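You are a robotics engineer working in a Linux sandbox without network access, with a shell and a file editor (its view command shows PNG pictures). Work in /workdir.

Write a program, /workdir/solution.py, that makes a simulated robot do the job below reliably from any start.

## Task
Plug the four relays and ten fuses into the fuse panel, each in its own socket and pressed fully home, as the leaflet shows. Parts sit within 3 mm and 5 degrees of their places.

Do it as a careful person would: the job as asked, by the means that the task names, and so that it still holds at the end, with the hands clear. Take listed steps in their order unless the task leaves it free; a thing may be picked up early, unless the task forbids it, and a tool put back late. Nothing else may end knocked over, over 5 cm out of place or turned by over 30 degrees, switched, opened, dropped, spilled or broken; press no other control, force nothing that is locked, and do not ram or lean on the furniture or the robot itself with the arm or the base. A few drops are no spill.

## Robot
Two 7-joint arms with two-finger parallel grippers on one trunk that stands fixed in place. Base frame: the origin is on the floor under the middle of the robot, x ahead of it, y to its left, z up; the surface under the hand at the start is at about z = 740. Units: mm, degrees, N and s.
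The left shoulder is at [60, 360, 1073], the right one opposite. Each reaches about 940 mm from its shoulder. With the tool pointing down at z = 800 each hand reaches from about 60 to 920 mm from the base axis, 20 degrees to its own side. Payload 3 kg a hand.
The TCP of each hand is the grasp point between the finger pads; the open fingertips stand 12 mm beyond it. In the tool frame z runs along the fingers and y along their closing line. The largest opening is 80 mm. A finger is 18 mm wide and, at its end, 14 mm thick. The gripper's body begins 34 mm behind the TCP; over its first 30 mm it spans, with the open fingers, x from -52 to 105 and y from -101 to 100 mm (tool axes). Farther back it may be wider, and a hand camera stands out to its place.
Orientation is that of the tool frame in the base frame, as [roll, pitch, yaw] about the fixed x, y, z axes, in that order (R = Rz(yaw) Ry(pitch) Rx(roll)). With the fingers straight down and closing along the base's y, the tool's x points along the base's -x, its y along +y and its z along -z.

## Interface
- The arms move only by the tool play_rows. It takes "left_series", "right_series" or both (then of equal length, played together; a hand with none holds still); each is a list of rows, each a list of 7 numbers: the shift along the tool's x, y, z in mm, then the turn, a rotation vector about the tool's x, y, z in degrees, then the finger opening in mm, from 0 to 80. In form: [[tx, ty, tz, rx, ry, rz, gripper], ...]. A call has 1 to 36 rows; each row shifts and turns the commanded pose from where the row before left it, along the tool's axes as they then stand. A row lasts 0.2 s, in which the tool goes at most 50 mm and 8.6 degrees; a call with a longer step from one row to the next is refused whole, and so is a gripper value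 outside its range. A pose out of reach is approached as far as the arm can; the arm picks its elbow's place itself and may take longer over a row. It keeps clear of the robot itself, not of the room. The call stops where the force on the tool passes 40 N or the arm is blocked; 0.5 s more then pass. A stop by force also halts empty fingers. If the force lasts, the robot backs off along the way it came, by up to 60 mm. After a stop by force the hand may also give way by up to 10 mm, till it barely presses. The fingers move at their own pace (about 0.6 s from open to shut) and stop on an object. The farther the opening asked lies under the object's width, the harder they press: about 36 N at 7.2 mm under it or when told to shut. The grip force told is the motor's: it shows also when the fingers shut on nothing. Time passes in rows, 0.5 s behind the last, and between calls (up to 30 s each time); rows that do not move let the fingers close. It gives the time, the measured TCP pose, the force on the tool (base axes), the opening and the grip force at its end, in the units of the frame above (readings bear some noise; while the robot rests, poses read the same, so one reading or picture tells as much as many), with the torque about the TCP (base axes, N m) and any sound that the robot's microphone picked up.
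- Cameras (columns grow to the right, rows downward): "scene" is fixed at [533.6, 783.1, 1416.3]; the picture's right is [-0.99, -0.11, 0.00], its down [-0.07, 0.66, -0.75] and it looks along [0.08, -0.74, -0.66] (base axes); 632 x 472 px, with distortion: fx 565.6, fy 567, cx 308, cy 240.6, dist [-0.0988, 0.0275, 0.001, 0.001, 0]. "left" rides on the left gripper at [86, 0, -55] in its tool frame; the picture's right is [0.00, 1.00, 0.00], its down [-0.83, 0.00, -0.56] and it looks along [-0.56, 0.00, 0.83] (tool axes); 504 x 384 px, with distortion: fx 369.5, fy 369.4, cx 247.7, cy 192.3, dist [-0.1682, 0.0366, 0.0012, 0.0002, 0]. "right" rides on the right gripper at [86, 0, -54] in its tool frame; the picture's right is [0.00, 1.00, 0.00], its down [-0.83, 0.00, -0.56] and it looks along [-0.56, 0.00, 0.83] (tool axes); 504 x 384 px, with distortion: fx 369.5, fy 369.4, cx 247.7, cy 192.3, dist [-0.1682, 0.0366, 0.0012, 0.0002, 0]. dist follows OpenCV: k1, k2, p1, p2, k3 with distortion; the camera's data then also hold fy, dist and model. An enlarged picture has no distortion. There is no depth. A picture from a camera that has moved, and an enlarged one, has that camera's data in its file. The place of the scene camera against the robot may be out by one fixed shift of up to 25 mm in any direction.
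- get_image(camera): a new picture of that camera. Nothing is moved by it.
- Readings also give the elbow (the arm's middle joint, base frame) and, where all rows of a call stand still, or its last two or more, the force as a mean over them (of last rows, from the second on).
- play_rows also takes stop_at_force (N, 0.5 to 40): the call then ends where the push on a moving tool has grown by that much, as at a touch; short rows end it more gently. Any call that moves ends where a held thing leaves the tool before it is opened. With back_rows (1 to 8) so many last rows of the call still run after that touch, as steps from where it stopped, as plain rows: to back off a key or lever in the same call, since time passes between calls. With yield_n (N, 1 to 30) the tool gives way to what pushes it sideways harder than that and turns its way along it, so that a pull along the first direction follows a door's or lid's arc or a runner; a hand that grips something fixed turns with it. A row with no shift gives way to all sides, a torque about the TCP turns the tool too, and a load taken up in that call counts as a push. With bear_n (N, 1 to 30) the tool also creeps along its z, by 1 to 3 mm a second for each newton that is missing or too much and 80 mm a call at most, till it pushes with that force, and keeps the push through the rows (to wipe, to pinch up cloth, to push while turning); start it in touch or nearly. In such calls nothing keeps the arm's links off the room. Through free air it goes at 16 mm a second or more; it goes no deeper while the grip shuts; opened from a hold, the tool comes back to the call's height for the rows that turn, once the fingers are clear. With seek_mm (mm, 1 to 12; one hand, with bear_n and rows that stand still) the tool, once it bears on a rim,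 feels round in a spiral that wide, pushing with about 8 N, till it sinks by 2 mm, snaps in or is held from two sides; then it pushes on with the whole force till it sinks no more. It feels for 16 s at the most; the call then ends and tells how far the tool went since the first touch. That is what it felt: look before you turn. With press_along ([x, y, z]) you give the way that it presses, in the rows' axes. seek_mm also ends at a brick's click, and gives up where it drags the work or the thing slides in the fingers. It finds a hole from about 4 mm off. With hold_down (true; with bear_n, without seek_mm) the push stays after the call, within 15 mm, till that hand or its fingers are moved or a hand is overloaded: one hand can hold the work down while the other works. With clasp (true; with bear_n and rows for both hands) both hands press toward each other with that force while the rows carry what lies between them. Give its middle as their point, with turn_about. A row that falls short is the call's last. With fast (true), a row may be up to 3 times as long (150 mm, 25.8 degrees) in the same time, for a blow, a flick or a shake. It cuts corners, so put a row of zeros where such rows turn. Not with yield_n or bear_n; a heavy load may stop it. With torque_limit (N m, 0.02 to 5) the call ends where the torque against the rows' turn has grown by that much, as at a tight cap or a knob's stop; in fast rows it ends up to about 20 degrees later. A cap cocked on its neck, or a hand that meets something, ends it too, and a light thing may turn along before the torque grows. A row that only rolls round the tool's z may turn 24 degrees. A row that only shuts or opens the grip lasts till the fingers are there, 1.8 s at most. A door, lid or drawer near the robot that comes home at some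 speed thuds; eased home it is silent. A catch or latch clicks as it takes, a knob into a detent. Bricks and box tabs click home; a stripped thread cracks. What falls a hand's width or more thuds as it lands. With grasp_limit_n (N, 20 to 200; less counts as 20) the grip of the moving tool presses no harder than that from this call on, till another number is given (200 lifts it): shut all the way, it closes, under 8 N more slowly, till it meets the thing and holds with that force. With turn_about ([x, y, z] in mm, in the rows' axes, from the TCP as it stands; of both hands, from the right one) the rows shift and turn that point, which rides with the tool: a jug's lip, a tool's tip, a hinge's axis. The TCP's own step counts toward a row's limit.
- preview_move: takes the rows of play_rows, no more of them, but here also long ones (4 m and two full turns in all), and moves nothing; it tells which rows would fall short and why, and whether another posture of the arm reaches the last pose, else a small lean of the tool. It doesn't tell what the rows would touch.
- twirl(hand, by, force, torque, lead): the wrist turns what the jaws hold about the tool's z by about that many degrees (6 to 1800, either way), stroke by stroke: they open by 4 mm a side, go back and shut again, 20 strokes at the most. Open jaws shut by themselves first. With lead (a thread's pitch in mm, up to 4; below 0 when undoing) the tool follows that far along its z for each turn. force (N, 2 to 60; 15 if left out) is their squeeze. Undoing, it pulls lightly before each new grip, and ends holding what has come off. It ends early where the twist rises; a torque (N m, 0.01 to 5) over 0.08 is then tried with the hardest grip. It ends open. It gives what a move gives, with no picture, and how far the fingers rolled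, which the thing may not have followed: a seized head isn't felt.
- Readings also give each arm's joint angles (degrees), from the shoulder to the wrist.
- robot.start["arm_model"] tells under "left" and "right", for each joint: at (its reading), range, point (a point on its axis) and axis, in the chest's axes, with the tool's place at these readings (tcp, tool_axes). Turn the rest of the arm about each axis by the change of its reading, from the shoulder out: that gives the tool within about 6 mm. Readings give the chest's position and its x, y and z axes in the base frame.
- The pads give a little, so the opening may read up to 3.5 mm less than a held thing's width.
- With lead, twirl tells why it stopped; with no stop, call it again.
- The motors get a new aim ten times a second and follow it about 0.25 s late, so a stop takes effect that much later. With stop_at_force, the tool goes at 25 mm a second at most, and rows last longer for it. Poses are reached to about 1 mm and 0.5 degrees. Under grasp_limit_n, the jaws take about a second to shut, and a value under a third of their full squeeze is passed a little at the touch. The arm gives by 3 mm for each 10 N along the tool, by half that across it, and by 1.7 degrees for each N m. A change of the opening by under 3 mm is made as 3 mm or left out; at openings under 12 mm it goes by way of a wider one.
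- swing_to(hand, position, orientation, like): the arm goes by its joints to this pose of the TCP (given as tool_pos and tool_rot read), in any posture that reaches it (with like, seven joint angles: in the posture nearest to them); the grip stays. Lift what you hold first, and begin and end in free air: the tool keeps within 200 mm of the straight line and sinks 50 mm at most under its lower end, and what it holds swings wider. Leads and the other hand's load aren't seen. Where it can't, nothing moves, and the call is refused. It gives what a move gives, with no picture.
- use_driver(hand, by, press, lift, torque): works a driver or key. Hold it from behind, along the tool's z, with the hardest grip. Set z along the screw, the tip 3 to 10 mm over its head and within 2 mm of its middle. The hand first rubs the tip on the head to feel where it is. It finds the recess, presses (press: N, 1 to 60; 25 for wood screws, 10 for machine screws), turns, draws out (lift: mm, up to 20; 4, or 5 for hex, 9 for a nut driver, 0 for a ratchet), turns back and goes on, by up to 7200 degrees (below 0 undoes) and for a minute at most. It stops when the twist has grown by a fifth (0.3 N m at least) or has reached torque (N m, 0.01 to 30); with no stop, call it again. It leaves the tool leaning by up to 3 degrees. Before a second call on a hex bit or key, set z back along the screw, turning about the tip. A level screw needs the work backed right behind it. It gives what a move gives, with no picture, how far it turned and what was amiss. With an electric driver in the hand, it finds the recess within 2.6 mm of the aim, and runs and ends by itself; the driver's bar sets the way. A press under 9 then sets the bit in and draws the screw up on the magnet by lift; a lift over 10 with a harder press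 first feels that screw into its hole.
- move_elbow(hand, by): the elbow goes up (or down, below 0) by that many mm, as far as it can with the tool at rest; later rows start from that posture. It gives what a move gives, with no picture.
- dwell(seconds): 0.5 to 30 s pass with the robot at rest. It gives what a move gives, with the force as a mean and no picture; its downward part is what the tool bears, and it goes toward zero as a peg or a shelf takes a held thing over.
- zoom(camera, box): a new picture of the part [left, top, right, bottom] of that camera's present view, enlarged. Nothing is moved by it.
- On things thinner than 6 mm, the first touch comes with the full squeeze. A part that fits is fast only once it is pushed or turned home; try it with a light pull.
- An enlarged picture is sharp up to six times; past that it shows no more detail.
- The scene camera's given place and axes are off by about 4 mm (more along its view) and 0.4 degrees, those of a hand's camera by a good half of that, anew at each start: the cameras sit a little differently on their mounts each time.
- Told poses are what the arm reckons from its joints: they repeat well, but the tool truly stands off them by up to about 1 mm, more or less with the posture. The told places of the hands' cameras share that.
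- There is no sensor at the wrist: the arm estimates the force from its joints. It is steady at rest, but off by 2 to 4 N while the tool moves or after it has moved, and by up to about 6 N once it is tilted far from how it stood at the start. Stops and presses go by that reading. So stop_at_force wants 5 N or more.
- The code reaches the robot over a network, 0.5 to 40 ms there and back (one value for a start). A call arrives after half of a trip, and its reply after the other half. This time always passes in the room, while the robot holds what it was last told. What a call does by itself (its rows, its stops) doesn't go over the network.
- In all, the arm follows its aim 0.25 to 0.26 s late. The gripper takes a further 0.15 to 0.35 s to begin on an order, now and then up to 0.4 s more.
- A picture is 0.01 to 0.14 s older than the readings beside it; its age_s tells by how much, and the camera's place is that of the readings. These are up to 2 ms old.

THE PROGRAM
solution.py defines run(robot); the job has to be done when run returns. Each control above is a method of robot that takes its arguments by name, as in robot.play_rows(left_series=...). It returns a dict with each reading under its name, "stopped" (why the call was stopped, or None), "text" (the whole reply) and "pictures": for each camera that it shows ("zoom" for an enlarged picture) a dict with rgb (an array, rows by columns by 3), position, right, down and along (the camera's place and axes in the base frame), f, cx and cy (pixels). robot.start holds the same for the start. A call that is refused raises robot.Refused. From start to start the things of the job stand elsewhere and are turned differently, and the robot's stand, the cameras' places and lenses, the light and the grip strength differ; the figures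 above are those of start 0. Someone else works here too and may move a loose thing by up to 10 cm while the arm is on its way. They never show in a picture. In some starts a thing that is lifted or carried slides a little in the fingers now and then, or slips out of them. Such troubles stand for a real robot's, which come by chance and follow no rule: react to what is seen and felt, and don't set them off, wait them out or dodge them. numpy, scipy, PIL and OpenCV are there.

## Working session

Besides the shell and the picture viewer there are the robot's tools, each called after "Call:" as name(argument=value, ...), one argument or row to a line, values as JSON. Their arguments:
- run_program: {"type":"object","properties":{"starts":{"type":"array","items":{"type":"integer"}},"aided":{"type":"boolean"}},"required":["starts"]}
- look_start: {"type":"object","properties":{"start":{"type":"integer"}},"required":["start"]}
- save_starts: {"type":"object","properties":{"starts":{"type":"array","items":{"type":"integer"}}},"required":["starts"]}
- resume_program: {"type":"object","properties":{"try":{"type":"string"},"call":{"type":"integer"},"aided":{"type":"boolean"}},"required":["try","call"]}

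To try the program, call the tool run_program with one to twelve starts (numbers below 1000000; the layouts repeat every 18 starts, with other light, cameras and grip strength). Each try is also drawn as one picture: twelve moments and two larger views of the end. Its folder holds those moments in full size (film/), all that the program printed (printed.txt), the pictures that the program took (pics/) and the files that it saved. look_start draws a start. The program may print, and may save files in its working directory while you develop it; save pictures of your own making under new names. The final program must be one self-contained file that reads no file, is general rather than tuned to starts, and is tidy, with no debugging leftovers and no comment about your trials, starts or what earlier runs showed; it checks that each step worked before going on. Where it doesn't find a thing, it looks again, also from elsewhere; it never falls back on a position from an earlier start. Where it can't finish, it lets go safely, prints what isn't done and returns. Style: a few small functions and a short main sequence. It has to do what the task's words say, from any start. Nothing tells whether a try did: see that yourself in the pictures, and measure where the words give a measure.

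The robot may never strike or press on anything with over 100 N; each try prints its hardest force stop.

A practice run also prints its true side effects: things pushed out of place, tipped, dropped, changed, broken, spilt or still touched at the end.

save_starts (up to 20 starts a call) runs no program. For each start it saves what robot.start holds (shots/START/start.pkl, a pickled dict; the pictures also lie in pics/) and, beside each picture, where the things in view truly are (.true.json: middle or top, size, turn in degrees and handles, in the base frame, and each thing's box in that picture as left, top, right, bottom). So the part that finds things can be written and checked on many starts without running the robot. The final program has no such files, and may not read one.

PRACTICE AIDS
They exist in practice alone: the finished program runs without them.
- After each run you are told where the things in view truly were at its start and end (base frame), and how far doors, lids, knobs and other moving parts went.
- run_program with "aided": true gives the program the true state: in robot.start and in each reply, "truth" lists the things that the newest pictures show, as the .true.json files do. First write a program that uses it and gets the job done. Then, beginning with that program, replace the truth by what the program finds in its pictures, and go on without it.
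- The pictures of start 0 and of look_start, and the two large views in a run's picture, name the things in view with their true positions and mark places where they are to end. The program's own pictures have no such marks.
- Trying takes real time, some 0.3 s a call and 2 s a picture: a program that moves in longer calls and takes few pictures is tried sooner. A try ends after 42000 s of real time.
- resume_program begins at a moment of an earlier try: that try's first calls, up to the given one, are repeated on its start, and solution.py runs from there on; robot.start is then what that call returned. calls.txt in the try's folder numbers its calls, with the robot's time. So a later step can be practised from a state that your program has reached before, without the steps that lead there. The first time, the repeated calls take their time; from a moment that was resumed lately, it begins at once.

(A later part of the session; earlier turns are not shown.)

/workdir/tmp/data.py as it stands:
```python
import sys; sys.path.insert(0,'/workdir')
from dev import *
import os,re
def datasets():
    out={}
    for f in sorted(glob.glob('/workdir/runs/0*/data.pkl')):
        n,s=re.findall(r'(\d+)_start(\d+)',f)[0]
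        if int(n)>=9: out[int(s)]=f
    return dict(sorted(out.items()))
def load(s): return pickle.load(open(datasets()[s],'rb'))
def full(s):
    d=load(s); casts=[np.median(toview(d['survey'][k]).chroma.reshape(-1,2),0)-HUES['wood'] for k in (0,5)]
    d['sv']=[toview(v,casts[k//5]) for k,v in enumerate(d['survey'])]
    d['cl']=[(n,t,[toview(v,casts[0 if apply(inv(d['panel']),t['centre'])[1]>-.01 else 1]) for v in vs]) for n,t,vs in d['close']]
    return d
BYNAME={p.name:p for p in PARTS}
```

```bash
cd /workdir && cat tmp/t41.py tmp/notes.py; grep -n "HOLDERS\|LEAFLET\|HOUSING" src/*.py; grep -n "def best_places" -A32 src/*.py; grep -n "def likeness" -A25 src/*.py; ls shots | head -5; ls shots/1000 shots/1000/pics; python - <<'E'
import json,glob
for s in range(1000,1018):
    f=glob.glob(f'shots/{s}/pics/*scene*.true.json')[0]
    d=json.load(open(f))
    if s==1000: print(json.dumps(d)[:1500])
E
```

```text
from t36 import *
from t11 import Pool
import core; core.log=lambda *a: None
def job(a):
    f,gains=a
    if '124' in f:
        D=pics('023_start124',[22,24,27,29,31,51,53,56,58,60]); panel=shift(585,0,790.5)
    else:
        N=[n for n in pickle.load(open(f,'rb')) if n[0]=='survey']; D=[n[2] for n in N]; panel=N[0][3]['panel']
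    b=Bench.__new__(Bench); b.poses={}; b.place(panel,placed(panel @ shift(140, 0, -PANEL_HEIGHT), [Box(LEAFLET[0].pose, np.array([4.0, 400, 150]))]))
    V=[]; out=f[14:26]+f' {gains}'
    for k,g in zip((0,5),gains):
        vs=[toview(dict(d,rgb=np.clip(d['rgb']*g,0,255).astype(np.uint8)),np.zeros(2)) for d in D[k:k+5]]
        c=colour_cast(b,vs); [v.develop(c) for v in vs]; V+=vs
        out+=f" dc {c-D[k].get('cast',0)} burnt {max(v.burnt.mean() for v in vs):.1f}"
    return out+' '+' '.join(f'{s}{p.astype(int)}' for s,p in scores(V,panel)[0])
if __name__=='__main__':
    F=sorted(glob.glob('/workdir/runs/02[23]*/notes.pkl'))
    for o in Pool(2).imap(job,[(f,(1,1)) for f in F[1::3]]+[(f,(1.35,1.35)) for f in F[:16:2]]): print(o,flush=True)
import sys; sys.path.insert(0,'/workdir/tmp')
from data import *
def notes(run): return [(w,BYNAME[n],toview(v),k) for w,n,v,k in pickle.load(open(glob.glob(f'/workdir/runs/{run}/notes.pkl')[0],'rb'))]
def draw(i,w,part,v,k,dots=True):
    im=v.rgb.copy()
    if dots:
        if 'pose' in k: im=overlay(v,part.shape,k['pose'],im=im)
        if 'panel' in k:
            for x,y in v.project(apply(k['panel'],PRINT)):
                if abs(x)<2000 and abs(y)<2000: cv2.circle(im,(int(x*16),int(y*16)),20,(255,0,0),-1,cv2.LINE_AA,4)
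    return label(im,f'{i} {w} {part.name}')
if __name__=='__main__':
    N=notes(sys.argv[1]); sel=[int(a) for a in sys.argv[2:]] or range(len(N))
    ims=[draw(i,*N[i]) for i in sel]
    if len(ims)>20: grid(ims,7,size=(280,213))
    elif len(ims)>6: grid(ims,4,size=(440,335))
    else: grid(ims,3)
src/b_things.py:11:HOUSING = [box((-60, 60), (-115, 115), (-44, 0)), box((-63.5, 63.5), (-118.5, 118.5), (-44, -3))]
src/b_things.py:16:LEAFLET = [Box(shift(69, 0, 131) @ turn(y=26.8), np.array([4.0, 218, 150])), box((0, 193), (-218, 218), (0, 4))]
src/b_things.py:17:HOLDERS = [box((-60, 60), (-80, 80), (0, 18)), box((-60, 60), (-60, 60), (0, 18))]
src/h_bench.py:14:        self.panel, self.fixed = panel, placed(panel, HOUSING + PLATE + CABLE + TABLE + WALLS) + others
src/i_find.py:78:    foot = white_patch(views, table_grid(panel, 0), margin, border, 30, placed(panel, HOUSING))
src/i_find.py:79:    boxes = placed(foot @ shift(-2), LEAFLET)
src/i_find.py:80:    for holder in HOLDERS:
src/i_find.py:207:            screen = Box(shift(140, 0, -PANEL_HEIGHT) @ LEAFLET[0].pose, np.array([4.0, 400, 150]))
src/x_aided.py:28:    bench.fixed=boxes=placed(panel,HOUSING+TABLE+CABLE+WALLS)+placed(panel@shift(170,0,-50),[Box(LEAFLET[0].pose,np.array([4.,400,150]))])
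src/x_aided.py:46:    b=placed(panel,HOUSING+PLATE+BOLTS+TABLE+WALLS+CABLE)
src/x_aided.py:48:    b+=placed(shift(*t['centre'])@turn(z=t['yaw']+90)@shift(-96.5,0,-133),LEAFLET) if t else boxes[-1:]
src/x_aided.py:49:    for n in HOLDERS: t=truth[n]; b+=placed(shift(*t['centre'])@turn(z=t['yaw']+90)@shift(z=-9),HOLDERS[n])
src/x_cal.py:12:    bench.fixed=boxes=placed(panel,HOUSING+TABLE+CABLE+WALLS)+placed(panel@shift(170,0,-50),[Box(LEAFLET[0].pose,np.array([4.,400,150]))])
src/x_collect.py:22:    boxes=placed(panel,HOUSING+TABLE+CABLE+WALLS)+placed(panel@shift(170,0,-50),[Box(LEAFLET[0].pose,np.array([4.,400,150]))])
src/x_comp.py:10:    bench.fixed=boxes=placed(panel,HOUSING+TABLE+CABLE+WALLS)+placed(panel@shift(170,0,-50),[Box(LEAFLET[0].pose,np.array([4.,400,150]))])
src/c_see.py:221:def best_places(image, grid, pattern, yaws, count):
src/c_see.py-222-    """The poses at which a pattern fits best on an image of the grid, with their scores."""
src/c_see.py-223-    size, places = len(pattern), []
src/c_see.py-224-    image = np.pad(image.astype(np.float32), size // 2)
src/c_see.py-225-    for yaw in yaws:
src/c_see.py-226-        rotation = cv2.getRotationMatrix2D((size // 2,) * 2, yaw, 1)
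src/c_see.py-227-        template = cv2.warpAffine(pattern.astype(np.float32), rotation, (size, size))
src/c_see.py-228-        score = cv2.matchTemplate(image, template, cv2.TM_CCORR) / pattern[pattern > 0].sum()
src/c_see.py-229-        peaks = np.argwhere((score == cv2.dilate(score, np.ones((7, 7)))) & (score >= 0.6 * score.max()))
src/c_see.py-230-        places += [(score[i, j], shift(*grid[i, j]) @ turn(z=yaw)) for i, j in peaks[:200]]
src/c_see.py-231-    return sorted(places, key=lambda place: -place[0])[:count]
src/c_see.py-232-
src/c_see.py-233-
src/c_see.py-234-def find_panel(view, z):
src/c_see.py-235-    """The panel's pose by its print, and how well that fits."""
src/c_see.py-236-    grid = level_grid(view.on_level(view.centre, z), 260, 1)
src/c_see.py-237-    grey = cv2.GaussianBlur(view.tone.mean(2), (0, 0), 0.3 * view.scale(grid[260, 260]))
src/c_see.py-238-    pixels = view.project(grid)
src/c_see.py-239-    lines = cv2.morphologyEx(sample(grey, pixels), cv2.MORPH_TOPHAT, np.ones((4, 4)))
src/c_see.py-240-    lines = np.minimum(lines, 0.15) * view.inside(pixels)
src/c_see.py-241-    pattern = np.zeros((241, 241))
src/c_see.py-242-    pattern[tuple(np.round(PRINT[:, :2] + 120).astype(int).T)] = 1
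src/c_see.py-243-    pattern = cv2.GaussianBlur(pattern, (0, 0), 1.3) - cv2.GaussianBlur(pattern, (0, 0), 3)
src/c_see.py-244-    tries = []
src/c_see.py-245-    for _, guess in best_places(lines, grid, pattern, np.arange(-30, 31, 2.0), 8):
src/c_see.py-246-        pose, share, count = fit_panel(view, guess, [], (9, 9, 9, 0.3, 0.3, 5), (3, 3, 2, 2, 1.5, 1))
src/c_see.py-247-        tries.append((pose, share * min(1, count / (0.7 * len(PRINT)))))
src/c_see.py-248-    return max(tries, key=lambda found: found[1])
src/c_see.py-249-
src/c_see.py-250-
src/c_see.py-251-def find_fingers(view, opening):
src/c_see.py-252-    """Where the camera sees the point between its own fingers, by the seams of their dark tips (camera frame)."""
src/c_see.py-253-    seam = np.array([(8.55, opening / 2 + 9.55, z) for z in np.linspace(-3, 6, 10)]
src/c_see.py:69:def likeness(view, colour):
src/c_see.py-70-    """For each pixel, from 0 to 1, how much it looks like that colour; "blank" is where there is no print."""
src/c_see.py-71-    if colour == "blank":
src/c_see.py-72-        lines = cv2.morphologyEx(view.light, cv2.MORPH_TOPHAT, np.ones((7, 7)))
src/c_see.py-73-        return np.clip(1.5 - cv2.dilate(lines, np.ones((5, 5))) / 0.15, 0, 1)
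src/c_see.py-74-    if colour in HUES:
src/c_see.py-75-        hue = np.float32(HUES[colour])
src/c_see.py-76-        depth = np.clip(view.chroma @ hue / (hue @ hue), *DEPTHS.get(colour, (0.45, 1.6)))[..., None]
src/c_see.py-77-        return np.exp(-(norm(view.chroma - depth * hue, axis=2) / (0.07 + 0.16 * norm(hue) * depth[..., 0])) ** 4)
src/c_see.py-78-    warmth = view.chroma @ unit(np.float32(HUES["wood"]))
src/c_see.py-79-    plain = np.clip(2.2 - 13 * warmth, 0, 1) * (norm(view.chroma, axis=2) < 0.3)
src/c_see.py-80-    low, high = GREYS[colour]
src/c_see.py-81-    return plain * np.clip(np.minimum(view.light - low, high - view.light) / 0.2 + 0.5, 0, 1)
src/c_see.py-82-
src/c_see.py-83-
src/c_see.py-84-def camera_pose(picture):
src/c_see.py-85-    pose = shift(*picture["position"])
src/c_see.py-86-    pose[:3, :3] = Rotation.from_matrix(np.c_[picture["right"], picture["down"], picture["along"]]).as_matrix()
src/c_see.py-87-    return pose
src/c_see.py-88-
src/c_see.py-89-
src/c_see.py-90-def sample(image, pixels):
src/c_see.py-91-    """An image's values at a two-dimensional array of pixel positions."""
src/c_see.py-92-    image, pixels = np.asarray(image, np.float32), np.ascontiguousarray(pixels, np.float32)
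src/c_see.py-93-    return cv2.remap(image, pixels, None, cv2.INTER_LINEAR, borderMode=cv2.BORDER_REPLICATE)
src/c_see.py-94-
0
1
10
100
1000
shots/1000:
pics
start.pkl

shots/1000/pics:
000_left.json
000_left.png
000_left.true.json
000_right.json
000_right.png
000_right.true.json
000_scene.json
000_scene.png
000_scene.true.json
{"time_s": 0.0, "things": [{"name": "black relay", "centre": [602.0, 49.0, 760.0], "size": [28.0, 28.0, 36.0], "yaw": 179.0, "tilt": 90, "foot_top_z": [746.0, 774.0], "box": [292, 258, 309, 280]}, {"name": "green relay", "centre": [819.0, 100.0, 754.0], "size": [28.0, 28.0, 36.0], "yaw": 95.0, "tilt": 90, "foot_top_z": [740.0, 768.0], "box": [275, 154, 294, 173]}, {"name": "grey relay", "centre": [803.0, 167.0, 754.0], "size": [28.0, 28.0, 36.0], "yaw": 18.0, "tilt": 90, "foot_top_z": [740.0, 768.0]}, {"name": "yellow relay", "centre": [741.0, 363.0, 754.0], "size": [28.0, 28.0, 36.0], "yaw": 45.0, "tilt": 90, "foot_top_z": [740.0, 768.0]}, {"name": "blue maxi fuse", "centre": [841.0, -252.0, 744.0], "size": [9.0, 29.0, 34.0], "yaw": -134.0, "tilt": 90, "foot_top_z": [740.0, 749.0], "box": [448, 158, 469, 178]}, {"name": "orange maxi fuse", "centre": [703.0, -475.0, 744.0], "size": [9.0, 29.0, 34.0], "yaw": 176.0, "tilt": 90, "foot_top_z": [740.0, 749.0]}, {"name": "green maxi fuse", "centre": [770.0, -46.0, 750.0], "size": [9.0, 29.0, 34.0], "yaw": -3.0, "tilt": 90, "foot_top_z": [746.0, 755.0], "box": [349, 183, 363, 196]}, {"name": "red maxi fuse", "centre": [477.0, -201.0, 744.0], "size": [9.0, 29.0, 34.0], "yaw": -69.0, "tilt": 90, "foot_top_z": [740.0, 749.0], "box": [421, 340, 443, 360]}, {"name": "yellow blade fuse", "centre": [490.0, -126.0, 743.0], "size": [6.0, 19.0, 19.0], "yaw": -15.0, "tilt": 90, "foot_top_z": [740.0, 745.0], "box":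 [385, 332, 397, 345]}, {"name
```

```bash
cd /workdir && grep -n -E "white|furniture" runs/033_start3022/log.txt runs/033_start3023/log.txt runs/030_start2005/log.txt runs/033_start3021/log.txt; grep -v "   bear" runs/033_start3015/log.txt | grep -n -E "grey|TROUBLE|width|shut|touch|moved|ref|sight|recover" | sed -n 1,140p
```

```text
runs/033_start3022/log.txt:8:98 white 0.74
runs/033_start3022/log.txt:9:98 white 0.61
runs/033_start3022/log.txt:10:98 white 0.37
runs/033_start3022/log.txt:11:98 furniture [876.98  19.43  -4.  ] [582.71 258.02   0.  ] [596.71 290.02   0.  ]
runs/033_start3023/log.txt:8:109 white 0.77
runs/033_start3023/log.txt:9:109 white 0.63
runs/033_start3023/log.txt:10:109 white 0.46
runs/033_start3023/log.txt:11:109 furniture [1006.71  171.16    7.  ] [684.91 421.65   0.  ] [ 684.91 -148.35    0.  ]
runs/030_start2005/log.txt:8:106 white 0.89
runs/030_start2005/log.txt:9:106 white 0.9
runs/030_start2005/log.txt:10:106 white 0.82
runs/030_start2005/log.txt:11:106 furniture [896.91 -85.    -4.  ] [ 568.64 -304.41    2.  ] [584.64 255.59   0.  ]
runs/033_start3021/log.txt:8:104 white 0.79
runs/033_start3021/log.txt:9:104 white 0.89
runs/033_start3021/log.txt:10:104 white 0.84
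runs/033_start3021/log.txt:11:104 furniture [935.48  29.02   2.  ] [ 683.04 -274.27    0.  ] [685.04 253.73   0.  ]
42:285 inspect ['black relay', 'grey relay'] -> grey relay [424.43 217.94 752.92] [-0.   -1.   -0.01] 1.57 0.96 0.95 0.13 [-5.35 -3.35 12.68] 0.0
55:344   moved [ 0.69 -0.67 -0.03] 0.06 1.46 0.94
57:348  touch False False [0.15 0.23 0.03] 0.0
58:350  shut 27.9 [15.31 -0.    4.58]
60:351   width 0.0 27.9
61:351 TROUBLE black relay it is not well between the fingers 
62:352  recover 0.0 [580.34 473.81 799.27]
67:371   moved [ 1.38  0.88 -0.08] 0.01 1.8 0.94
69:375  touch False False [-0.1  -0.12  0.48] 0.5
70:376  shut 27.9 [9.6 0.  5. ]
75:400   moved [-1.75 -0.31 -0.02] 0.15 0.6 0.95
77:403  touch False False [-0.48  0.16 -0.08] -0.11
78:405  shut 27.9 [ 1.44  0.   18.93]
80:416  ref [ 0.6  -0.19  0.18] [ 0.2 -0.6 -0.8]
81:416  sight [-0.19  0.19 -0.22] part [-1.07 -0.18 -0.34 -0.48  0.02 -0.04] 0.19 0.95
88:441   moved [ 0.    0.61 -0.08] 0.26 1.87 1.0
90:445  touch False False [ 0.04 -0.09 -0.01] 0.0
91:446  shut 27.9 [-3.38  0.    4.47]
97:473   moved [0.66 0.97 0.03] 0.39 1.84 0.99
99:477  touch False False [-0.1   0.11  0.07] 0.09
100:478  shut 27.9 [ 0.99 -0.   18.6 ]
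102:490  ref [ 0.29  0.42 -0.54] [-0.3  0.   1.4]
103:490  sight [0.63 1.05 0.14] part [ 0.1  -0.45  0.66  0.16 -0.17  0.23] 1.0 0.98
109:506 pick grey relay right lean 0.0 w 27.9 4.5 [422.75 215.46 758.7 ]
110:514   moved [ 0.14 -0.03 -0.02] 0.73 1.55 0.87
112:519  touch False False [-0.02  0.09 -0.38] -0.4
113:520  shut 27.9 [-15.29   0.     4.25]
118:533 pick grey relay right lean 80.0 w 27.9 4.5 [535.63  42.92 806.2 ]
119:544   moved [-0.08  0.6   0.01] 0.05 1.79 1.0
121:548  touch False False [0.25 0.29 0.4 ] 0.37
122:549  shut 27.9 [ 0.68 -0.   18.32]
123:551   width 20.2 27.9
124:551 TROUBLE grey relay it is not well between the fingers 
126:551  recover 0.0 [553.26  43.47 848.18]
127:562 inspect ['grey relay'] -> grey relay [536.28  65.84 800.41] [-1.  0.  0.] 0.28 0.42 0.95 -0.53 [-4.53 22.3  10.18] 0.0
130:595 inspect ['grey relay'] -> grey relay [330.81  31.6  753.02] [ 0. -0. -1.] 1.64 0.89 0.95 -0.02 [15.11  6.01 12.77] 0.0
139:648 pick grey relay right lean 50.0 w 27.9 4.5 [334.04  33.6  755.55]
140:653   moved [ 1.18  0.54 -0.04] 0.45 1.77 0.99
143:657  touch True True [-0.11  0.04 -0.81] -0.0
144:659  shut 27.9 [10.38 -0.   -3.8 ]
147:683 inspect ['grey relay'] -> grey relay [355.   198.99 753.37] [-0.01  1.    0.08] 1.61 0.92 0.73 0.18 [-9.91 -0.91 13.13] 0.0
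150:697 pick grey relay right lean 0.55 w 27.9 4.5 [353.5  199.03 757.87]
151:702   moved [-0.79  1.19  0.02] 0.53 1.32 0.91
153:706  touch False False [-0.21 -0.11 -0.09] -0.06
154:707  shut 27.9 [-10.7    0.     5.39]
156:708   width 0.0 27.9
157:708 TROUBLE grey relay it is not well between the fingers 
158:709  recover 0.0 [341.2  200.25 797.11]
159:723 inspect ['grey relay'] -> grey relay [353.04 200.1  753.95] [-0.  1.  0.] 1.67 0.96 0.8 0.13 [-0.57 -0.27 13.71] 0.0
162:760 pick grey relay right lean 0.0 w 27.9 4.5 [350.04 200.08 758.7 ]
163:765   moved [0.29 0.26 0.03] 0.67 1.34 0.97
165:769  touch False False [-0.24 -0.    0.08] 0.1
166:770  shut 27.9 [-9.21 -0.    4.58]
171:792 pick grey relay left lean 80.0 w 27.9 4.5 [535.23  43.15 806.2 ]
172:798   moved [-1.29 -1.84 -0.09] 0.01 1.82 1.0
174:802  touch False False [ 0.16  0.1  -0.01] -0.04
175:803  shut 27.9 [ 1.22  0.   18.3 ]
177:805   width 0.0 27.9
178:805 TROUBLE grey relay it is not well between the fingers 
179:806  recover 0.0 [552.04  41.47 849.29]
180:814 inspect ['grey relay'] -> grey relay [536.87  59.84 799.73] [-1.   -0.05  0.08] 0.52 0.6 0.89 -0.34 [-2.72 18.29  9.49] 0.0
183:846 inspect ['grey relay'] -> grey relay [456.98  62.77 753.48] [-1. -0. -0.] 1.82 0.91 0.93 0.06 [ 7.53 -0.6  13.24] 0.0
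189:862 pick grey relay left lean 0.0 w 27.9 4.5 [457.15  59.77 758.7 ]
190:890   moved [-0.5   0.61  0.01] 0.18 1.91 0.9
192:894  touch False False [ 0.14 -0.28 -0.3 ] -0.3
193:895  shut 27.9 [15.75  0.    4.04]
195:897   width 0.0 27.9
196:897 TROUBLE grey relay it is not well between the fingers 
197:898  recover 0.0 [455.67  76.32 799.43]
198:906 inspect ['grey relay'] -> grey relay [462.15  39.09 752.79] [0.99 0.01 0.12] 0.8 0.58 0.95 -0.09 [  5.76 -24.8   12.55] 0.0
201:906 pick grey relay left lean 10.02 w 27.9 4.5 [460.55  37.85 757.25]
202:922   moved [ 0.46 -0.41 -0.01] -0.07 1.16 0.69
204:927  touch False False [0.19 0.16 0.07] 0.11
205:928  shut 27.9 [-11.51  -0.     4.19]
210:942 pick grey relay left lean 80.0 w 27.9 4.5 [538.06  42.8  806.2 ]
211:954   moved [-3.98 -0.55 -0.06] 0.29 1.33 0.69
213:959  touch False False [-0.19 -0.12 -0.24] -0.2
214:959  shut 27.9 [ 1.63 -0.   18.69]
215:975 TROUBLE grey relay its pins do not meet the panel 
216:976  recover 27.9 [614.58  73.13 808.41]
218:995 inspect ['grey relay'] -> grey relay [360.72 199.44 751.62] [0.01 0.   1.  ] 1.29 0.93 0.79 0.07 [ 0.12 -0.1  11.38] 0.0
224:1044 pick grey relay right lean 0.0 w 27.9 4.5 [359.22 199.44 757.62]
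225:1049   moved [-0.6   0.86  0.05] 0.26 1.05 0.9
227:1053  touch False False [0.18 0.5  0.03] 0.08
228:1054  shut 27.9 [ 1.29  0.   18.48]
229:1069 TROUBLE grey relay its pins do not meet the panel 
230:1069  recover 27.9 [613.95  72.6  807.72]
232:1096 inspect ['grey relay'] -> grey relay [375.7  198.31 754.15] [-1. -0. -0.] 1.75 0.9 0.91 0.0 [15.46 -1.28 13.91] 0.0
235:1110 pick grey relay right lean 0.0 w 27.9 4.5 [372.7  198.32 758.7 ]
236:1116   moved [-0.1   0.73  0.02] 0.55 1.74 0.99
238:1120  touch False False [ 0.1  -0.12  0.19] 0.2
239:1121  shut 28.1 [-15.33   0.     4.74]
244:1135 pick grey relay right lean 80.0 w 27.9 4.5 [535.86  42.75 806.2 ]
245:1147   moved [0.2  0.15 0.03] 0.09 1.8 0.96
247:1151  touch False False [ 0.43  0.2  -0.22] -0.18
248:1152  shut 27.9 [ 1.38  0.   18.01]
250:1164  ref [-0.5   0.27 -0.21] [-2.1 -0.4  0.6]
251:1164  sight [ 0.31  1.39 -0.05] part [-0.22  0.    0.2   0.32  0.08  0.16] 0.98 0.99
256:1180 RESULT grey relay True
258:1190   moved [-0.67  0.43 -0.06] 0.2 1.87 1.0
260:1194  touch False False [ 0.08  0.12 -0.23] -0.2
261:1195  shut 27.9 [-15.35   0.     4.11]
267:1223   moved [0.17 0.83 0.01] 0.19 1.92 1.0
269:1227  touch False False [ 0.41 -0.01  0.4 ] 0.41
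270:1228  shut 27.9 [ 0.78  0.   18.14]
272:1240  ref [-0.11 -0.26  0.17] [-0.8  0.   0.6]
273:1240  sight [1.12 1.01 0.13] part [ 0.17 -0.13 -0.04  1.06 -0.28  0.01] 1.1 0.95
283:1261 RESULT grey relay True
286:1269   moved [-0.07 -0.36 -0.03] 0.06 1.88 0.95
289:1273  touch True True [ 0.1  -0.22 -0.72] -0.0
290:1274  shut 28.2 [-9.07  0.    7.62]
294:1295   moved [-0.01  0.32 -0.01] -0.2 1.84 0.94
296:1299  touch True False [ 0.33 -0.13 -1.16] 1.86
297:1301  shut 28.3 [-3.37 -0.   17.26]
299:1313  ref [ 0.62  0.2  -0.38] [-2.1  0.5  0.4]
300:1313  sight [0.9  1.06 0.09] part [-0.07  0.65  0.44 -0.02  0.04  0.15] 0.63 0.85
307:1336   moved [ 0.16 -0.51 -0.02] 0.04 1.76 0.87
309:1341  touch True False [ 0.06 -0.28 -0.72] 2.25
310:1343  shut 28.2 [-9.3   0.    7.74]
314:1363   moved [-0.17  0.06  0.02] -0.04 1.87 0.95
316:1367  touch True False [ 0.33  0.37 -1.09] 1.92
317:1369  shut 28.3 [-3.2  -0.   17.76]
319:1380  ref [ 0.36  0.07 -0.38] [-1.2  0.   0.5]
320:1380  sight [1.04 1.23 0.12] part [-0.01  0.38  0.46 -0.52  0.2   0.13] 0.58 0.84
327:1402   moved [ 0.5  -0.78 -0.02] 0.09 1.68 0.96
330:1407  touch True True [ 0.03  0.34 -0.63] 0.0
331:1408  shut 28.2 [-8.79 -0.    8.02]
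335:1428   moved [-0.12  0.09 -0.02] 0.05 1.76 0.93
337:1433  touch True False [ 0.2   0.53 -1.15] 1.84
338:1434  shut 28.3 [-3.2  -0.   17.39]
340:1446  ref [-0.    0.21 -0.41] [-0.6 -0.4  1.9]
341:1446  sight [0.89 1.25 0.13] part [-0.05  0.31  0.51  0.2   0.21  0.09] 0.53 0.83
348:1473   moved [0.11 0.56 0.02] 0.07 1.77 0.89
350:1478  touch True False [-0.04 -0.35 -0.71] 2.27
351:1479  shut 33.0 [ 8.47 -4.48 10.47]
355:1500   moved [ 0.75  0.42 -0.02] -0.04 1.83 0.98
358:1505  touch True True [-0.32  0.45 -1.25] 0.0
359:1506  shut 28.3 [-3.06 -0.   17.78]
361:1518  ref [ 0.44  0.31 -0.13] [-1.7  0.1  0.8]
362:1518  sight [ 1.04  1.3  -0.05] part [-0.07 -0.01  0.08 -1.72 -0.03  0.16] 0.51 0.85
```

```bash
cd /workdir && grep -v "   bear" runs/033_start3015/log.txt | sed -n 104,257p; cat src/h_bench.py
```

```text
490     note 49
498  probe (0.4, 0) [ 0.08 -0.23] depth 5.53 [-2.8  1.6 12.9]
502  push [ 0.24 -0.49  0.69  0.66 -0.57  0.32] [-1.3  0.5 18.3] True 27.9
506     note 50
506 RESULT green relay True
506 pick grey relay right lean 0.0 w 27.9 4.5 [422.75 215.46 758.7 ]
514   moved [ 0.14 -0.03 -0.02] 0.73 1.55 0.87
514     note 51
519  touch False False [-0.02  0.09 -0.38] -0.4
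520  shut 27.9 [-15.29   0.     4.25]
528     stop: stopped in row 6 (right hand): the force on the tool changed by as much as was asked; the  [ 0.6 -0.6 -0.7]
528  put True [ 0.33  0.61 -0.1 ] 27.9
533  roll [1.72 1.05 1.21 1.28]
533     note 52
533 pick grey relay right lean 80.0 w 27.9 4.5 [535.63  42.92 806.2 ]
544   moved [-0.08  0.6   0.01] 0.05 1.79 1.0
544     note 53
548  touch False False [0.25 0.29 0.4 ] 0.37
549  shut 27.9 [ 0.68 -0.   18.32]
551   width 20.2 27.9
551 TROUBLE grey relay it is not well between the fingers 
551     stop: stopped in row 1 (right hand): the held thing left the tool; the commanded pose is now the [-2.2  1.3 -1. ]
551  recover 0.0 [553.26  43.47 848.18]
562 inspect ['grey relay'] -> grey relay [536.28  65.84 800.41] [-1.  0.  0.] 0.28 0.42 0.95 -0.53 [-4.53 22.3  10.18] 0.0
562     note 54
562     note 55
595 inspect ['grey relay'] -> grey relay [330.81  31.6  753.02] [ 0. -0. -1.] 1.64 0.89 0.95 -0.02 [15.11  6.01 12.77] 0.0
595     note 56
595     note 57
608 inspect ['blue maxi fuse'] -> blue maxi fuse [550.9  -20.63 804.97] [-0.99 -0.06 -0.15] 0.12 0.48 0.0 -0.78 [-11.35  -7.59  14.73] 0.0
608     note 58
608     note 59
622 inspect ['yellow relay'] -> yellow relay [421.51 -36.45 770.84] [ 0. -0.  1.] -0.11 0.24 0.2 -0.03 [ 2.62 -9.09 30.6 ] 0.0
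622     note 60
622     note 61
648 pick grey relay right lean 50.0 w 27.9 4.5 [334.04  33.6  755.55]
653   moved [ 1.18  0.54 -0.04] 0.45 1.77 0.99
653     note 62
657     stop: stopped in row 4 (right hand): the force on the tool changed by as much as was asked; the  [ 0.6 -0.4 -0.8]
657  touch True True [-0.11  0.04 -0.81] -0.0
659  shut 27.9 [10.38 -0.   -3.8 ]
668     stop: stopped in row 5 (right hand): the force on the tool changed by as much as was asked; the  [-1.1 -0.6  0.7]
668  put True [ 0.24  0.19 -0.36] 27.9
683 inspect ['grey relay'] -> grey relay [355.   198.99 753.37] [-0.01  1.    0.08] 1.61 0.92 0.73 0.18 [-9.91 -0.91 13.13] 0.0
683     note 63
683     note 64
697 pick grey relay right lean 0.55 w 27.9 4.5 [353.5  199.03 757.87]
702   moved [-0.79  1.19  0.02] 0.53 1.32 0.91
702     note 65
706  touch False False [-0.21 -0.11 -0.09] -0.06
707  shut 27.9 [-10.7    0.     5.39]
708     stop: stopped in row 4 (right hand): the held thing left the tool; the commanded pose is now the [-0.8 -0.1  0. ]
708   width 0.0 27.9
708 TROUBLE grey relay it is not well between the fingers 
709  recover 0.0 [341.2  200.25 797.11]
723 inspect ['grey relay'] -> grey relay [353.04 200.1  753.95] [-0.  1.  0.] 1.67 0.96 0.8 0.13 [-0.57 -0.27 13.71] 0.0
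723     note 66
723     note 67
760 pick grey relay right lean 0.0 w 27.9 4.5 [350.04 200.08 758.7 ]
765   moved [0.29 0.26 0.03] 0.67 1.34 0.97
765     note 68
769  touch False False [-0.24 -0.    0.08] 0.1
770  shut 27.9 [-9.21 -0.    4.58]
780     stop: stopped in row 6 (right hand): the force on the tool changed by as much as was asked; the  [-2.  -0.2 -0.7]
780  put True [ 0.25  0.52 -0.06] 27.9
785  roll [1.68 1.15 1.19 0.91]
785     note 69
792 pick grey relay left lean 80.0 w 27.9 4.5 [535.23  43.15 806.2 ]
798   moved [-1.29 -1.84 -0.09] 0.01 1.82 1.0
798     note 70
802  touch False False [ 0.16  0.1  -0.01] -0.04
803  shut 27.9 [ 1.22  0.   18.3 ]
805     stop: stopped in row 4 (left hand): the held thing left the tool; the commanded pose is now the  [-1.5 -0.2  1.9]
805   width 0.0 27.9
805 TROUBLE grey relay it is not well between the fingers 
806  recover 0.0 [552.04  41.47 849.29]
814 inspect ['grey relay'] -> grey relay [536.87  59.84 799.73] [-1.   -0.05  0.08] 0.52 0.6 0.89 -0.34 [-2.72 18.29  9.49] 0.0
814     note 71
814     note 72
846 inspect ['grey relay'] -> grey relay [456.98  62.77 753.48] [-1. -0. -0.] 1.82 0.91 0.93 0.06 [ 7.53 -0.6  13.24] 0.0
846     note 73
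846     note 74
862 inspect ['yellow relay'] -> yellow relay [420.46 -47.31 765.89] [ 0. -0.  1.] -0.09 0.25 0.21 -0.07 [  1.13 -19.92  25.65] 0.0
862     note 75
862     note 76
862 pick grey relay left lean 0.0 w 27.9 4.5 [457.15  59.77 758.7 ]
890   moved [-0.5   0.61  0.01] 0.18 1.91 0.9
890     note 77
894  touch False False [ 0.14 -0.28 -0.3 ] -0.3
895  shut 27.9 [15.75  0.    4.04]
897     stop: stopped in row 4 (left hand): the held thing left the tool; the commanded pose is now the  [-1.9 -0.5  0.3]
897   width 0.0 27.9
897 TROUBLE grey relay it is not well between the fingers 
898  recover 0.0 [455.67  76.32 799.43]
906 inspect ['grey relay'] -> grey relay [462.15  39.09 752.79] [0.99 0.01 0.12] 0.8 0.58 0.95 -0.09 [  5.76 -24.8   12.55] 0.0
906     note 78
906     note 79
906 pick grey relay left lean 10.02 w 27.9 4.5 [460.55  37.85 757.25]
922   moved [ 0.46 -0.41 -0.01] -0.07 1.16 0.69
922     note 80
927  touch False False [0.19 0.16 0.07] 0.11
928  shut 27.9 [-11.51  -0.     4.19]
937     stop: stopped in row 5 (left hand): the force on the tool changed by as much as was asked; the c [-0.1  0.7  1. ]
937  put True [ 0.2  -0.63 -0.07] 27.9
942  roll [0.46 0.33 0.63 0.34]
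942     note 81
942 pick grey relay left lean 80.0 w 27.9 4.5 [538.06  42.8  806.2 ]
954   moved [-3.98 -0.55 -0.06] 0.29 1.33 0.69
954     note 82
959  touch False False [-0.19 -0.12 -0.24] -0.2
959  shut 27.9 [ 1.63 -0.   18.69]
975 TROUBLE grey relay its pins do not meet the panel 
976  recover 27.9 [614.58  73.13 808.41]
985     stop: stopped in row 18 (left hand): the force on the tool changed by as much as was asked; the  [-1.   0.1  1.9]
995 inspect ['grey relay'] -> grey relay [360.72 199.44 751.62] [0.01 0.   1.  ] 1.29 0.93 0.79 0.07 [ 0.12 -0.1  11.38] 0.0
995     note 83
995     note 84
1025 inspect ['yellow relay'] -> yellow relay [420.05 -47.43 765.19] [-0.  0.  1.] -0.09 0.25 0.21 -0.11 [  1.07 -20.45  24.95] 0.0
1025     note 85
1025     note 86
1044 pick grey relay right lean 0.0 w 27.9 4.5 [359.22 199.44 757.62]
1049   moved [-0.6   0.86  0.05] 0.26 1.05 0.9
1049     note 87
1053  touch False False [0.18 0.5  0.03] 0.08
1054  shut 27.9 [ 1.29  0.   18.48]
1069 TROUBLE grey relay its pins do not meet the panel 
1069  recover 27.9 [613.95  72.6  807.72]
1079     stop: stopped in row 20 (right hand): the force on the tool changed by as much as was asked; the [-0.2 -1.8 -1.2]
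1096 inspect ['grey relay'] -> grey relay [375.7  198.31 754.15] [-1. -0. -0.] 1.75 0.9 0.91 0.0 [15.46 -1.28 13.91] 0.0
1096     note 88
1096     note 89
1110 pick grey relay right lean 0.0 w 27.9 4.5 [372.7  198.32 758.7 ]
1116   moved [-0.1   0.73  0.02] 0.55 1.74 0.99
1116     note 90
1120  touch False False [ 0.1  -0.12  0.19] 0.2
1121  shut 28.1 [-15.33   0.     4.74]
1130     stop: stopped in row 5 (right hand): the force on the tool changed by as much as was asked; the  [-1.4 -0.3  0.2]
1130  put True [ 0.08 -0.04  0.04] 27.9
1135  roll [1.64 1.19 1.26 1.17]
1135     note 91
1135 pick grey relay right lean 80.0 w 27.9 4.5 [535.86  42.75 806.2 ]
1147   moved [0.2  0.15 0.03] 0.09 1.8 0.96
1147     note 92
1151  touch False False [ 0.43  0.2  -0.22] -0.18
1152  shut 27.9 [ 1.38  0.   18.01]
1164     stop: stopped in row 6 (right hand): the force on the tool changed by as much as was asked; the  [-2.1 -0.4  0.6]
1164  ref [-0.5   0.27 -0.21] [-2.1 -0.4  0.6]
1164  sight [ 0.31  1.39 -0.05] part [-0.22  0.    0.2   0.32  0.08  0.16] 0.98 0.99
1164     note 93
1173  probe (0.4, 0) [-0.39 -0.22] depth 5.86 [-0.1 -1.9 13.3]
1176  push [-0.33  0.05  0.55  0.39 -0.6   0.01] [-0.3 -0.7 17.3] True 27.9
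1180     note 94
1180 RESULT grey relay True
1186 pick yellow relay left lean 0.0 w 27.9 4.5 [692.99 400.05 758.7 ]


# ---------------------------------------------------------------- what is known of the table

class Bench:
    """The panel's pose, the boxes that stay, the parts' poses, and the two arms, of which the first is at work."""

    def __init__(self, robot):
        self.arms = [Arm(robot, "right"), Arm(robot, "left")]
        self.panel, self.fixed, self.poses, self.home = None, [], {}, set()
        self.shades, self.shunned = {}, []

    def place(self, panel, others):
        self.panel, self.fixed = panel, placed(panel, HOUSING + PLATE + CABLE + TABLE + WALLS) + others

    def loose(self):
        return [part for part in PARTS if part.name in self.poses and part.name not in self.home]

    def missing(self):
        return [part for part in PARTS if part.name not in self.poses]

    def part_boxes(self, but=None):
        others = [part for part in PARTS if part is not but and part.name in self.poses]
        return [b for part in others for b in placed(self.poses[part.name], part.shape.boxes)]

    def boxes(self, but=None):
        """All that is in the way, except for one part."""
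        return self.fixed + self.part_boxes(but)

    def use(self, arm):
        """Put an arm to work, drawing the other one back."""
        if arm is not self.arms[0]:
            self.arms[0].travel(HOME, self.boxes())
            self.arms.reverse()
        return arm

    def park(self):
        for arm in self.arms:
            with suppress(Trouble):
                arm.travel(HOME, self.boxes())

    def arm_for(self, point):
        """Bring in the arm that is to look at a point: the one on its side, unless only the other one sees well."""
        def merit(arm):
            stretch = max(norm(point - arm.chain.points[1]) - 880, 0)
            return arm.side * point[1] + 60 * (arm is self.arms[0]) - 1000 * arm.dazzled - 10 * stretch
        return self.use(max(self.arms, key=merit))

    def ground(self, points):
        """The points, each put on the highest level top that is under it."""
        levels = np.full(points.shape[:-1], self.panel[2, 3] - PANEL_HEIGHT)
        for b in self.fixed:
            top = b.pose[2, 3] + b.half[2]
            if b.half[:2].min() > 30 and top < self.panel[2, 3] + 1:
                over = (np.abs((points - b.pose[:3, 3]) @ b.pose[:3, :2]) < b.half[:2]).all(-1)
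                levels = np.maximum(levels, top * over)
        return np.concatenate([points[..., :2], levels[..., None]], -1)


def settled(shape, pose, boxes):
    """A pose that is nearly level, set exactly level on what is under it."""
    axis = np.abs(pose[2, :3]).argmax()
    if abs(pose[2, axis]) < 0.997:
        return pose
    pose = turned(pose, shape.middle, np.degrees(np.cross(pose[:3, axis] * np.sign(pose[2, axis]), UP)))
    under = near(boxes, apply(pose, shape.middle), shape.radius)
    tops = np.array([b.pose[2, 3] + b.half[2] for b in under] + [0.0]) - lowest(shape, pose)
    drop = tops[np.abs(tops).argmin()]
    return shift(z=drop) @ pose if abs(drop) < 3 else pose
```

```bash
cd /workdir && cat tmp/t36.py tmp/data.py; python - <<'E'
import json,glob
for s in range(1000,1036):
    T={}
    for f in glob.glob(f'shots/{s}/pics/*.true.json'):
        for t in json.load(open(f))['things']: T[t['name']]=t
    print(s,s%18,[(n,[int(x) for x in t['centre']],t['yaw']) for n,t in T.items() if 'holder' in n or 'panel' in n or 'leaf' in n or 'tray' in n])
E
```

```text
import sys; sys.path.insert(0,'/workdir/tmp')
from data import *
import json
from PIL import Image
def pics(run,nums):
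    out=[]
    for n in nums:
        p=json.load(open(f'/workdir/runs/{run}/pics/{n:03d}_zoom.json')); p['rgb']=np.array(Image.open(f'/workdir/runs/{run}/pics/{n:03d}_zoom.png').convert('RGB'))
        pose=camera_pose(p); tool=pose@inv(twist([85,0,-54,-26.7,-26.7,87.07]))
        out.append(dict(rgb=p['rgb'],f=p['f'],centre=np.array([p['cx'],p['cy']])-.5,tool=tool,pose=pose,fingers=[tuple(b) for b in placed(tool,finger_boxes(80))]))
    return out
def v124():
    V=[]
    for nums in ([20,22,24,27,29,31],[49,51,53,56,58,60]):
        d=pics('023_start124',nums); cast=np.median(toview(d[0]).chroma,(0,1))-HUES['wood']; print(cast)
        V+=[toview(x,cast) for x in d[1:]]
    return V,shift(585,0,790.5)
def scores(views,panel):
    out=[];ims=[]
    import core
    old=core.best_places
    def spy(image,*a):
        r=old(image,*a); out.append((round(float(r[0][0]),2),untwist(inv(panel)@r[0][1])[[0,1,5]].round())); ims.append(image); return [(9,r[0][1])]
    core.best_places=spy
    furniture(views,panel); core.best_places=old
    return out,ims
if __name__=='__main__':
    V,panel=v124(); out,ims=scores(V,panel); print(out)
    grid([v.rgb for v in V]+[np.uint8(np.dstack([i[::-1,::-1]*255]*3)) for i in ims[:2]],4,size=(400,300))
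import sys; sys.path.insert(0,'/workdir')
from dev import *
import os,re
def datasets():
    out={}
    for f in sorted(glob.glob('/workdir/runs/0*/data.pkl')):
        n,s=re.findall(r'(\d+)_start(\d+)',f)[0]
        if int(n)>=9: out[int(s)]=f
    return dict(sorted(out.items()))
def load(s): return pickle.load(open(datasets()[s],'rb'))
def full(s):
    d=load(s); casts=[np.median(toview(d['survey'][k]).chroma.reshape(-1,2),0)-HUES['wood'] for k in (0,5)]
    d['sv']=[toview(v,casts[k//5]) for k,v in enumerate(d['survey'])]
    d['cl']=[(n,t,[toview(v,casts[0 if apply(inv(d['panel']),t['centre'])[1]>-.01 else 1]) for v in vs]) for n,t,vs in d['close']]
    return d
BYNAME={p.name:p for p in PARTS}
1000 10 [('relay holder', [685, 255, 749], -90.0), ('fuse holder', [685, -275, 749], -90.0)]
1001 11 [('fuse holder', [735, -225, 749], -90.0), ('relay holder', [735, 305, 749], -90.0)]
1002 12 [('fuse holder', [585, -225, 749], -90.0), ('relay holder', [585, 305, 749], -90.0)]
1003 13 [('fuse holder', [735, -325, 749], -90.0), ('relay holder', [735, 205, 749], -90.0)]
1004 14 [('relay holder', [685, 405, 749], -90.0), ('fuse holder', [685, -125, 749], -90.0)]
1005 15 [('fuse holder', [685, -275, 749], -90.0), ('relay holder', [685, 255, 749], -90.0)]
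1006 16 [('fuse holder', [585, -275, 749], -90.0), ('relay holder', [585, 255, 749], -90.0)]
1007 17 [('fuse holder', [685, -125, 749], -90.0), ('relay holder', [685, 405, 749], -90.0)]
1008 0 [('relay holder', [685, 255, 749], -90.0), ('fuse holder', [685, -275, 749], -90.0)]
1009 1 [('relay holder', [685, 255, 749], -90.0), ('fuse holder', [685, -275, 749], -90.0)]
1010 2 [('fuse holder', [585, -325, 749], -90.0), ('relay holder', [585, 205, 749], -90.0)]
1011 3 [('relay holder', [685, 255, 749], -90.0), ('fuse holder', [685, -275, 749], -90.0)]
1012 4 [('fuse holder', [685, -225, 749], -90.0), ('relay holder', [685, 305, 749], -90.0), ('leaflet', [963, -51, 873], -87.0)]
1013 5 [('fuse holder', [685, -275, 749], -90.0), ('relay holder', [685, 255, 749], -90.0)]
1014 6 [('relay holder', [635, 205, 749], -90.0), ('fuse holder', [635, -325, 749], -90.0)]
1015 7 [('fuse holder', [570, -306, 749], -87.0), ('relay holder', [585, 255, 749], -90.0)]
1016 8 [('fuse holder', [585, -175, 749], -90.0), ('relay holder', [585, 355, 749], -90.0)]
1017 9 [('relay holder', [585, 355, 749], -90.0), ('fuse holder', [585, -175, 749], -90.0)]
1018 10 [('relay holder', [685, 255, 749], -90.0), ('fuse holder', [685, -275, 749], -90.0)]
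1019 11 [('fuse holder', [735, -225, 749], -90.0), ('relay holder', [735, 305, 749], -90.0)]
1020 12 [('fuse holder', [585, -225, 749], -90.0), ('relay holder', [585, 305, 749], -90.0)]
1021 13 [('relay holder', [735, 205, 749], -90.0), ('fuse holder', [735, -325, 749], -90.0)]
1022 14 [('fuse holder', [685, -125, 749], -90.0), ('relay holder', [685, 405, 749], -90.0)]
1023 15 [('fuse holder', [685, -275, 749], -90.0), ('relay holder', [685, 255, 749], -90.0)]
1024 16 [('relay holder', [585, 255, 749], -90.0), ('fuse holder', [585, -275, 749], -90.0)]
1025 17 [('fuse holder', [685, -125, 749], -90.0), ('relay holder', [685, 405, 749], -90.0)]
1026 0 [('relay holder', [685, 255, 749], -90.0), ('fuse holder', [685, -275, 749], -90.0)]
1027 1 [('relay holder', [685, 255, 749], -90.0), ('fuse holder', [685, -275, 749], -90.0)]
1028 2 [('fuse holder', [585, -325, 749], -90.0), ('relay holder', [585, 205, 749], -90.0)]
1029 3 [('relay holder', [685, 255, 749], -90.0), ('fuse holder', [685, -275, 749], -90.0)]
1030 4 [('fuse holder', [685, -225, 749], -90.0), ('relay holder', [685, 305, 749], -90.0)]
1031 5 [('fuse holder', [685, -275, 749], -90.0), ('relay holder', [685, 255, 749], -90.0)]
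1032 6 [('relay holder', [635, 205, 749], -90.0), ('fuse holder', [635, -325, 749], -90.0)]
1033 7 [('fuse holder', [570, -306, 749], -87.0), ('relay holder', [585, 255, 749], -90.0)]
1034 8 [('relay holder', [585, 355, 749], -90.0), ('fuse holder', [585, -175, 749], -90.0)]
1035 9 [('fuse holder', [585, -175, 749], -90.0), ('relay holder', [585, 355, 749], -90.0)]
```

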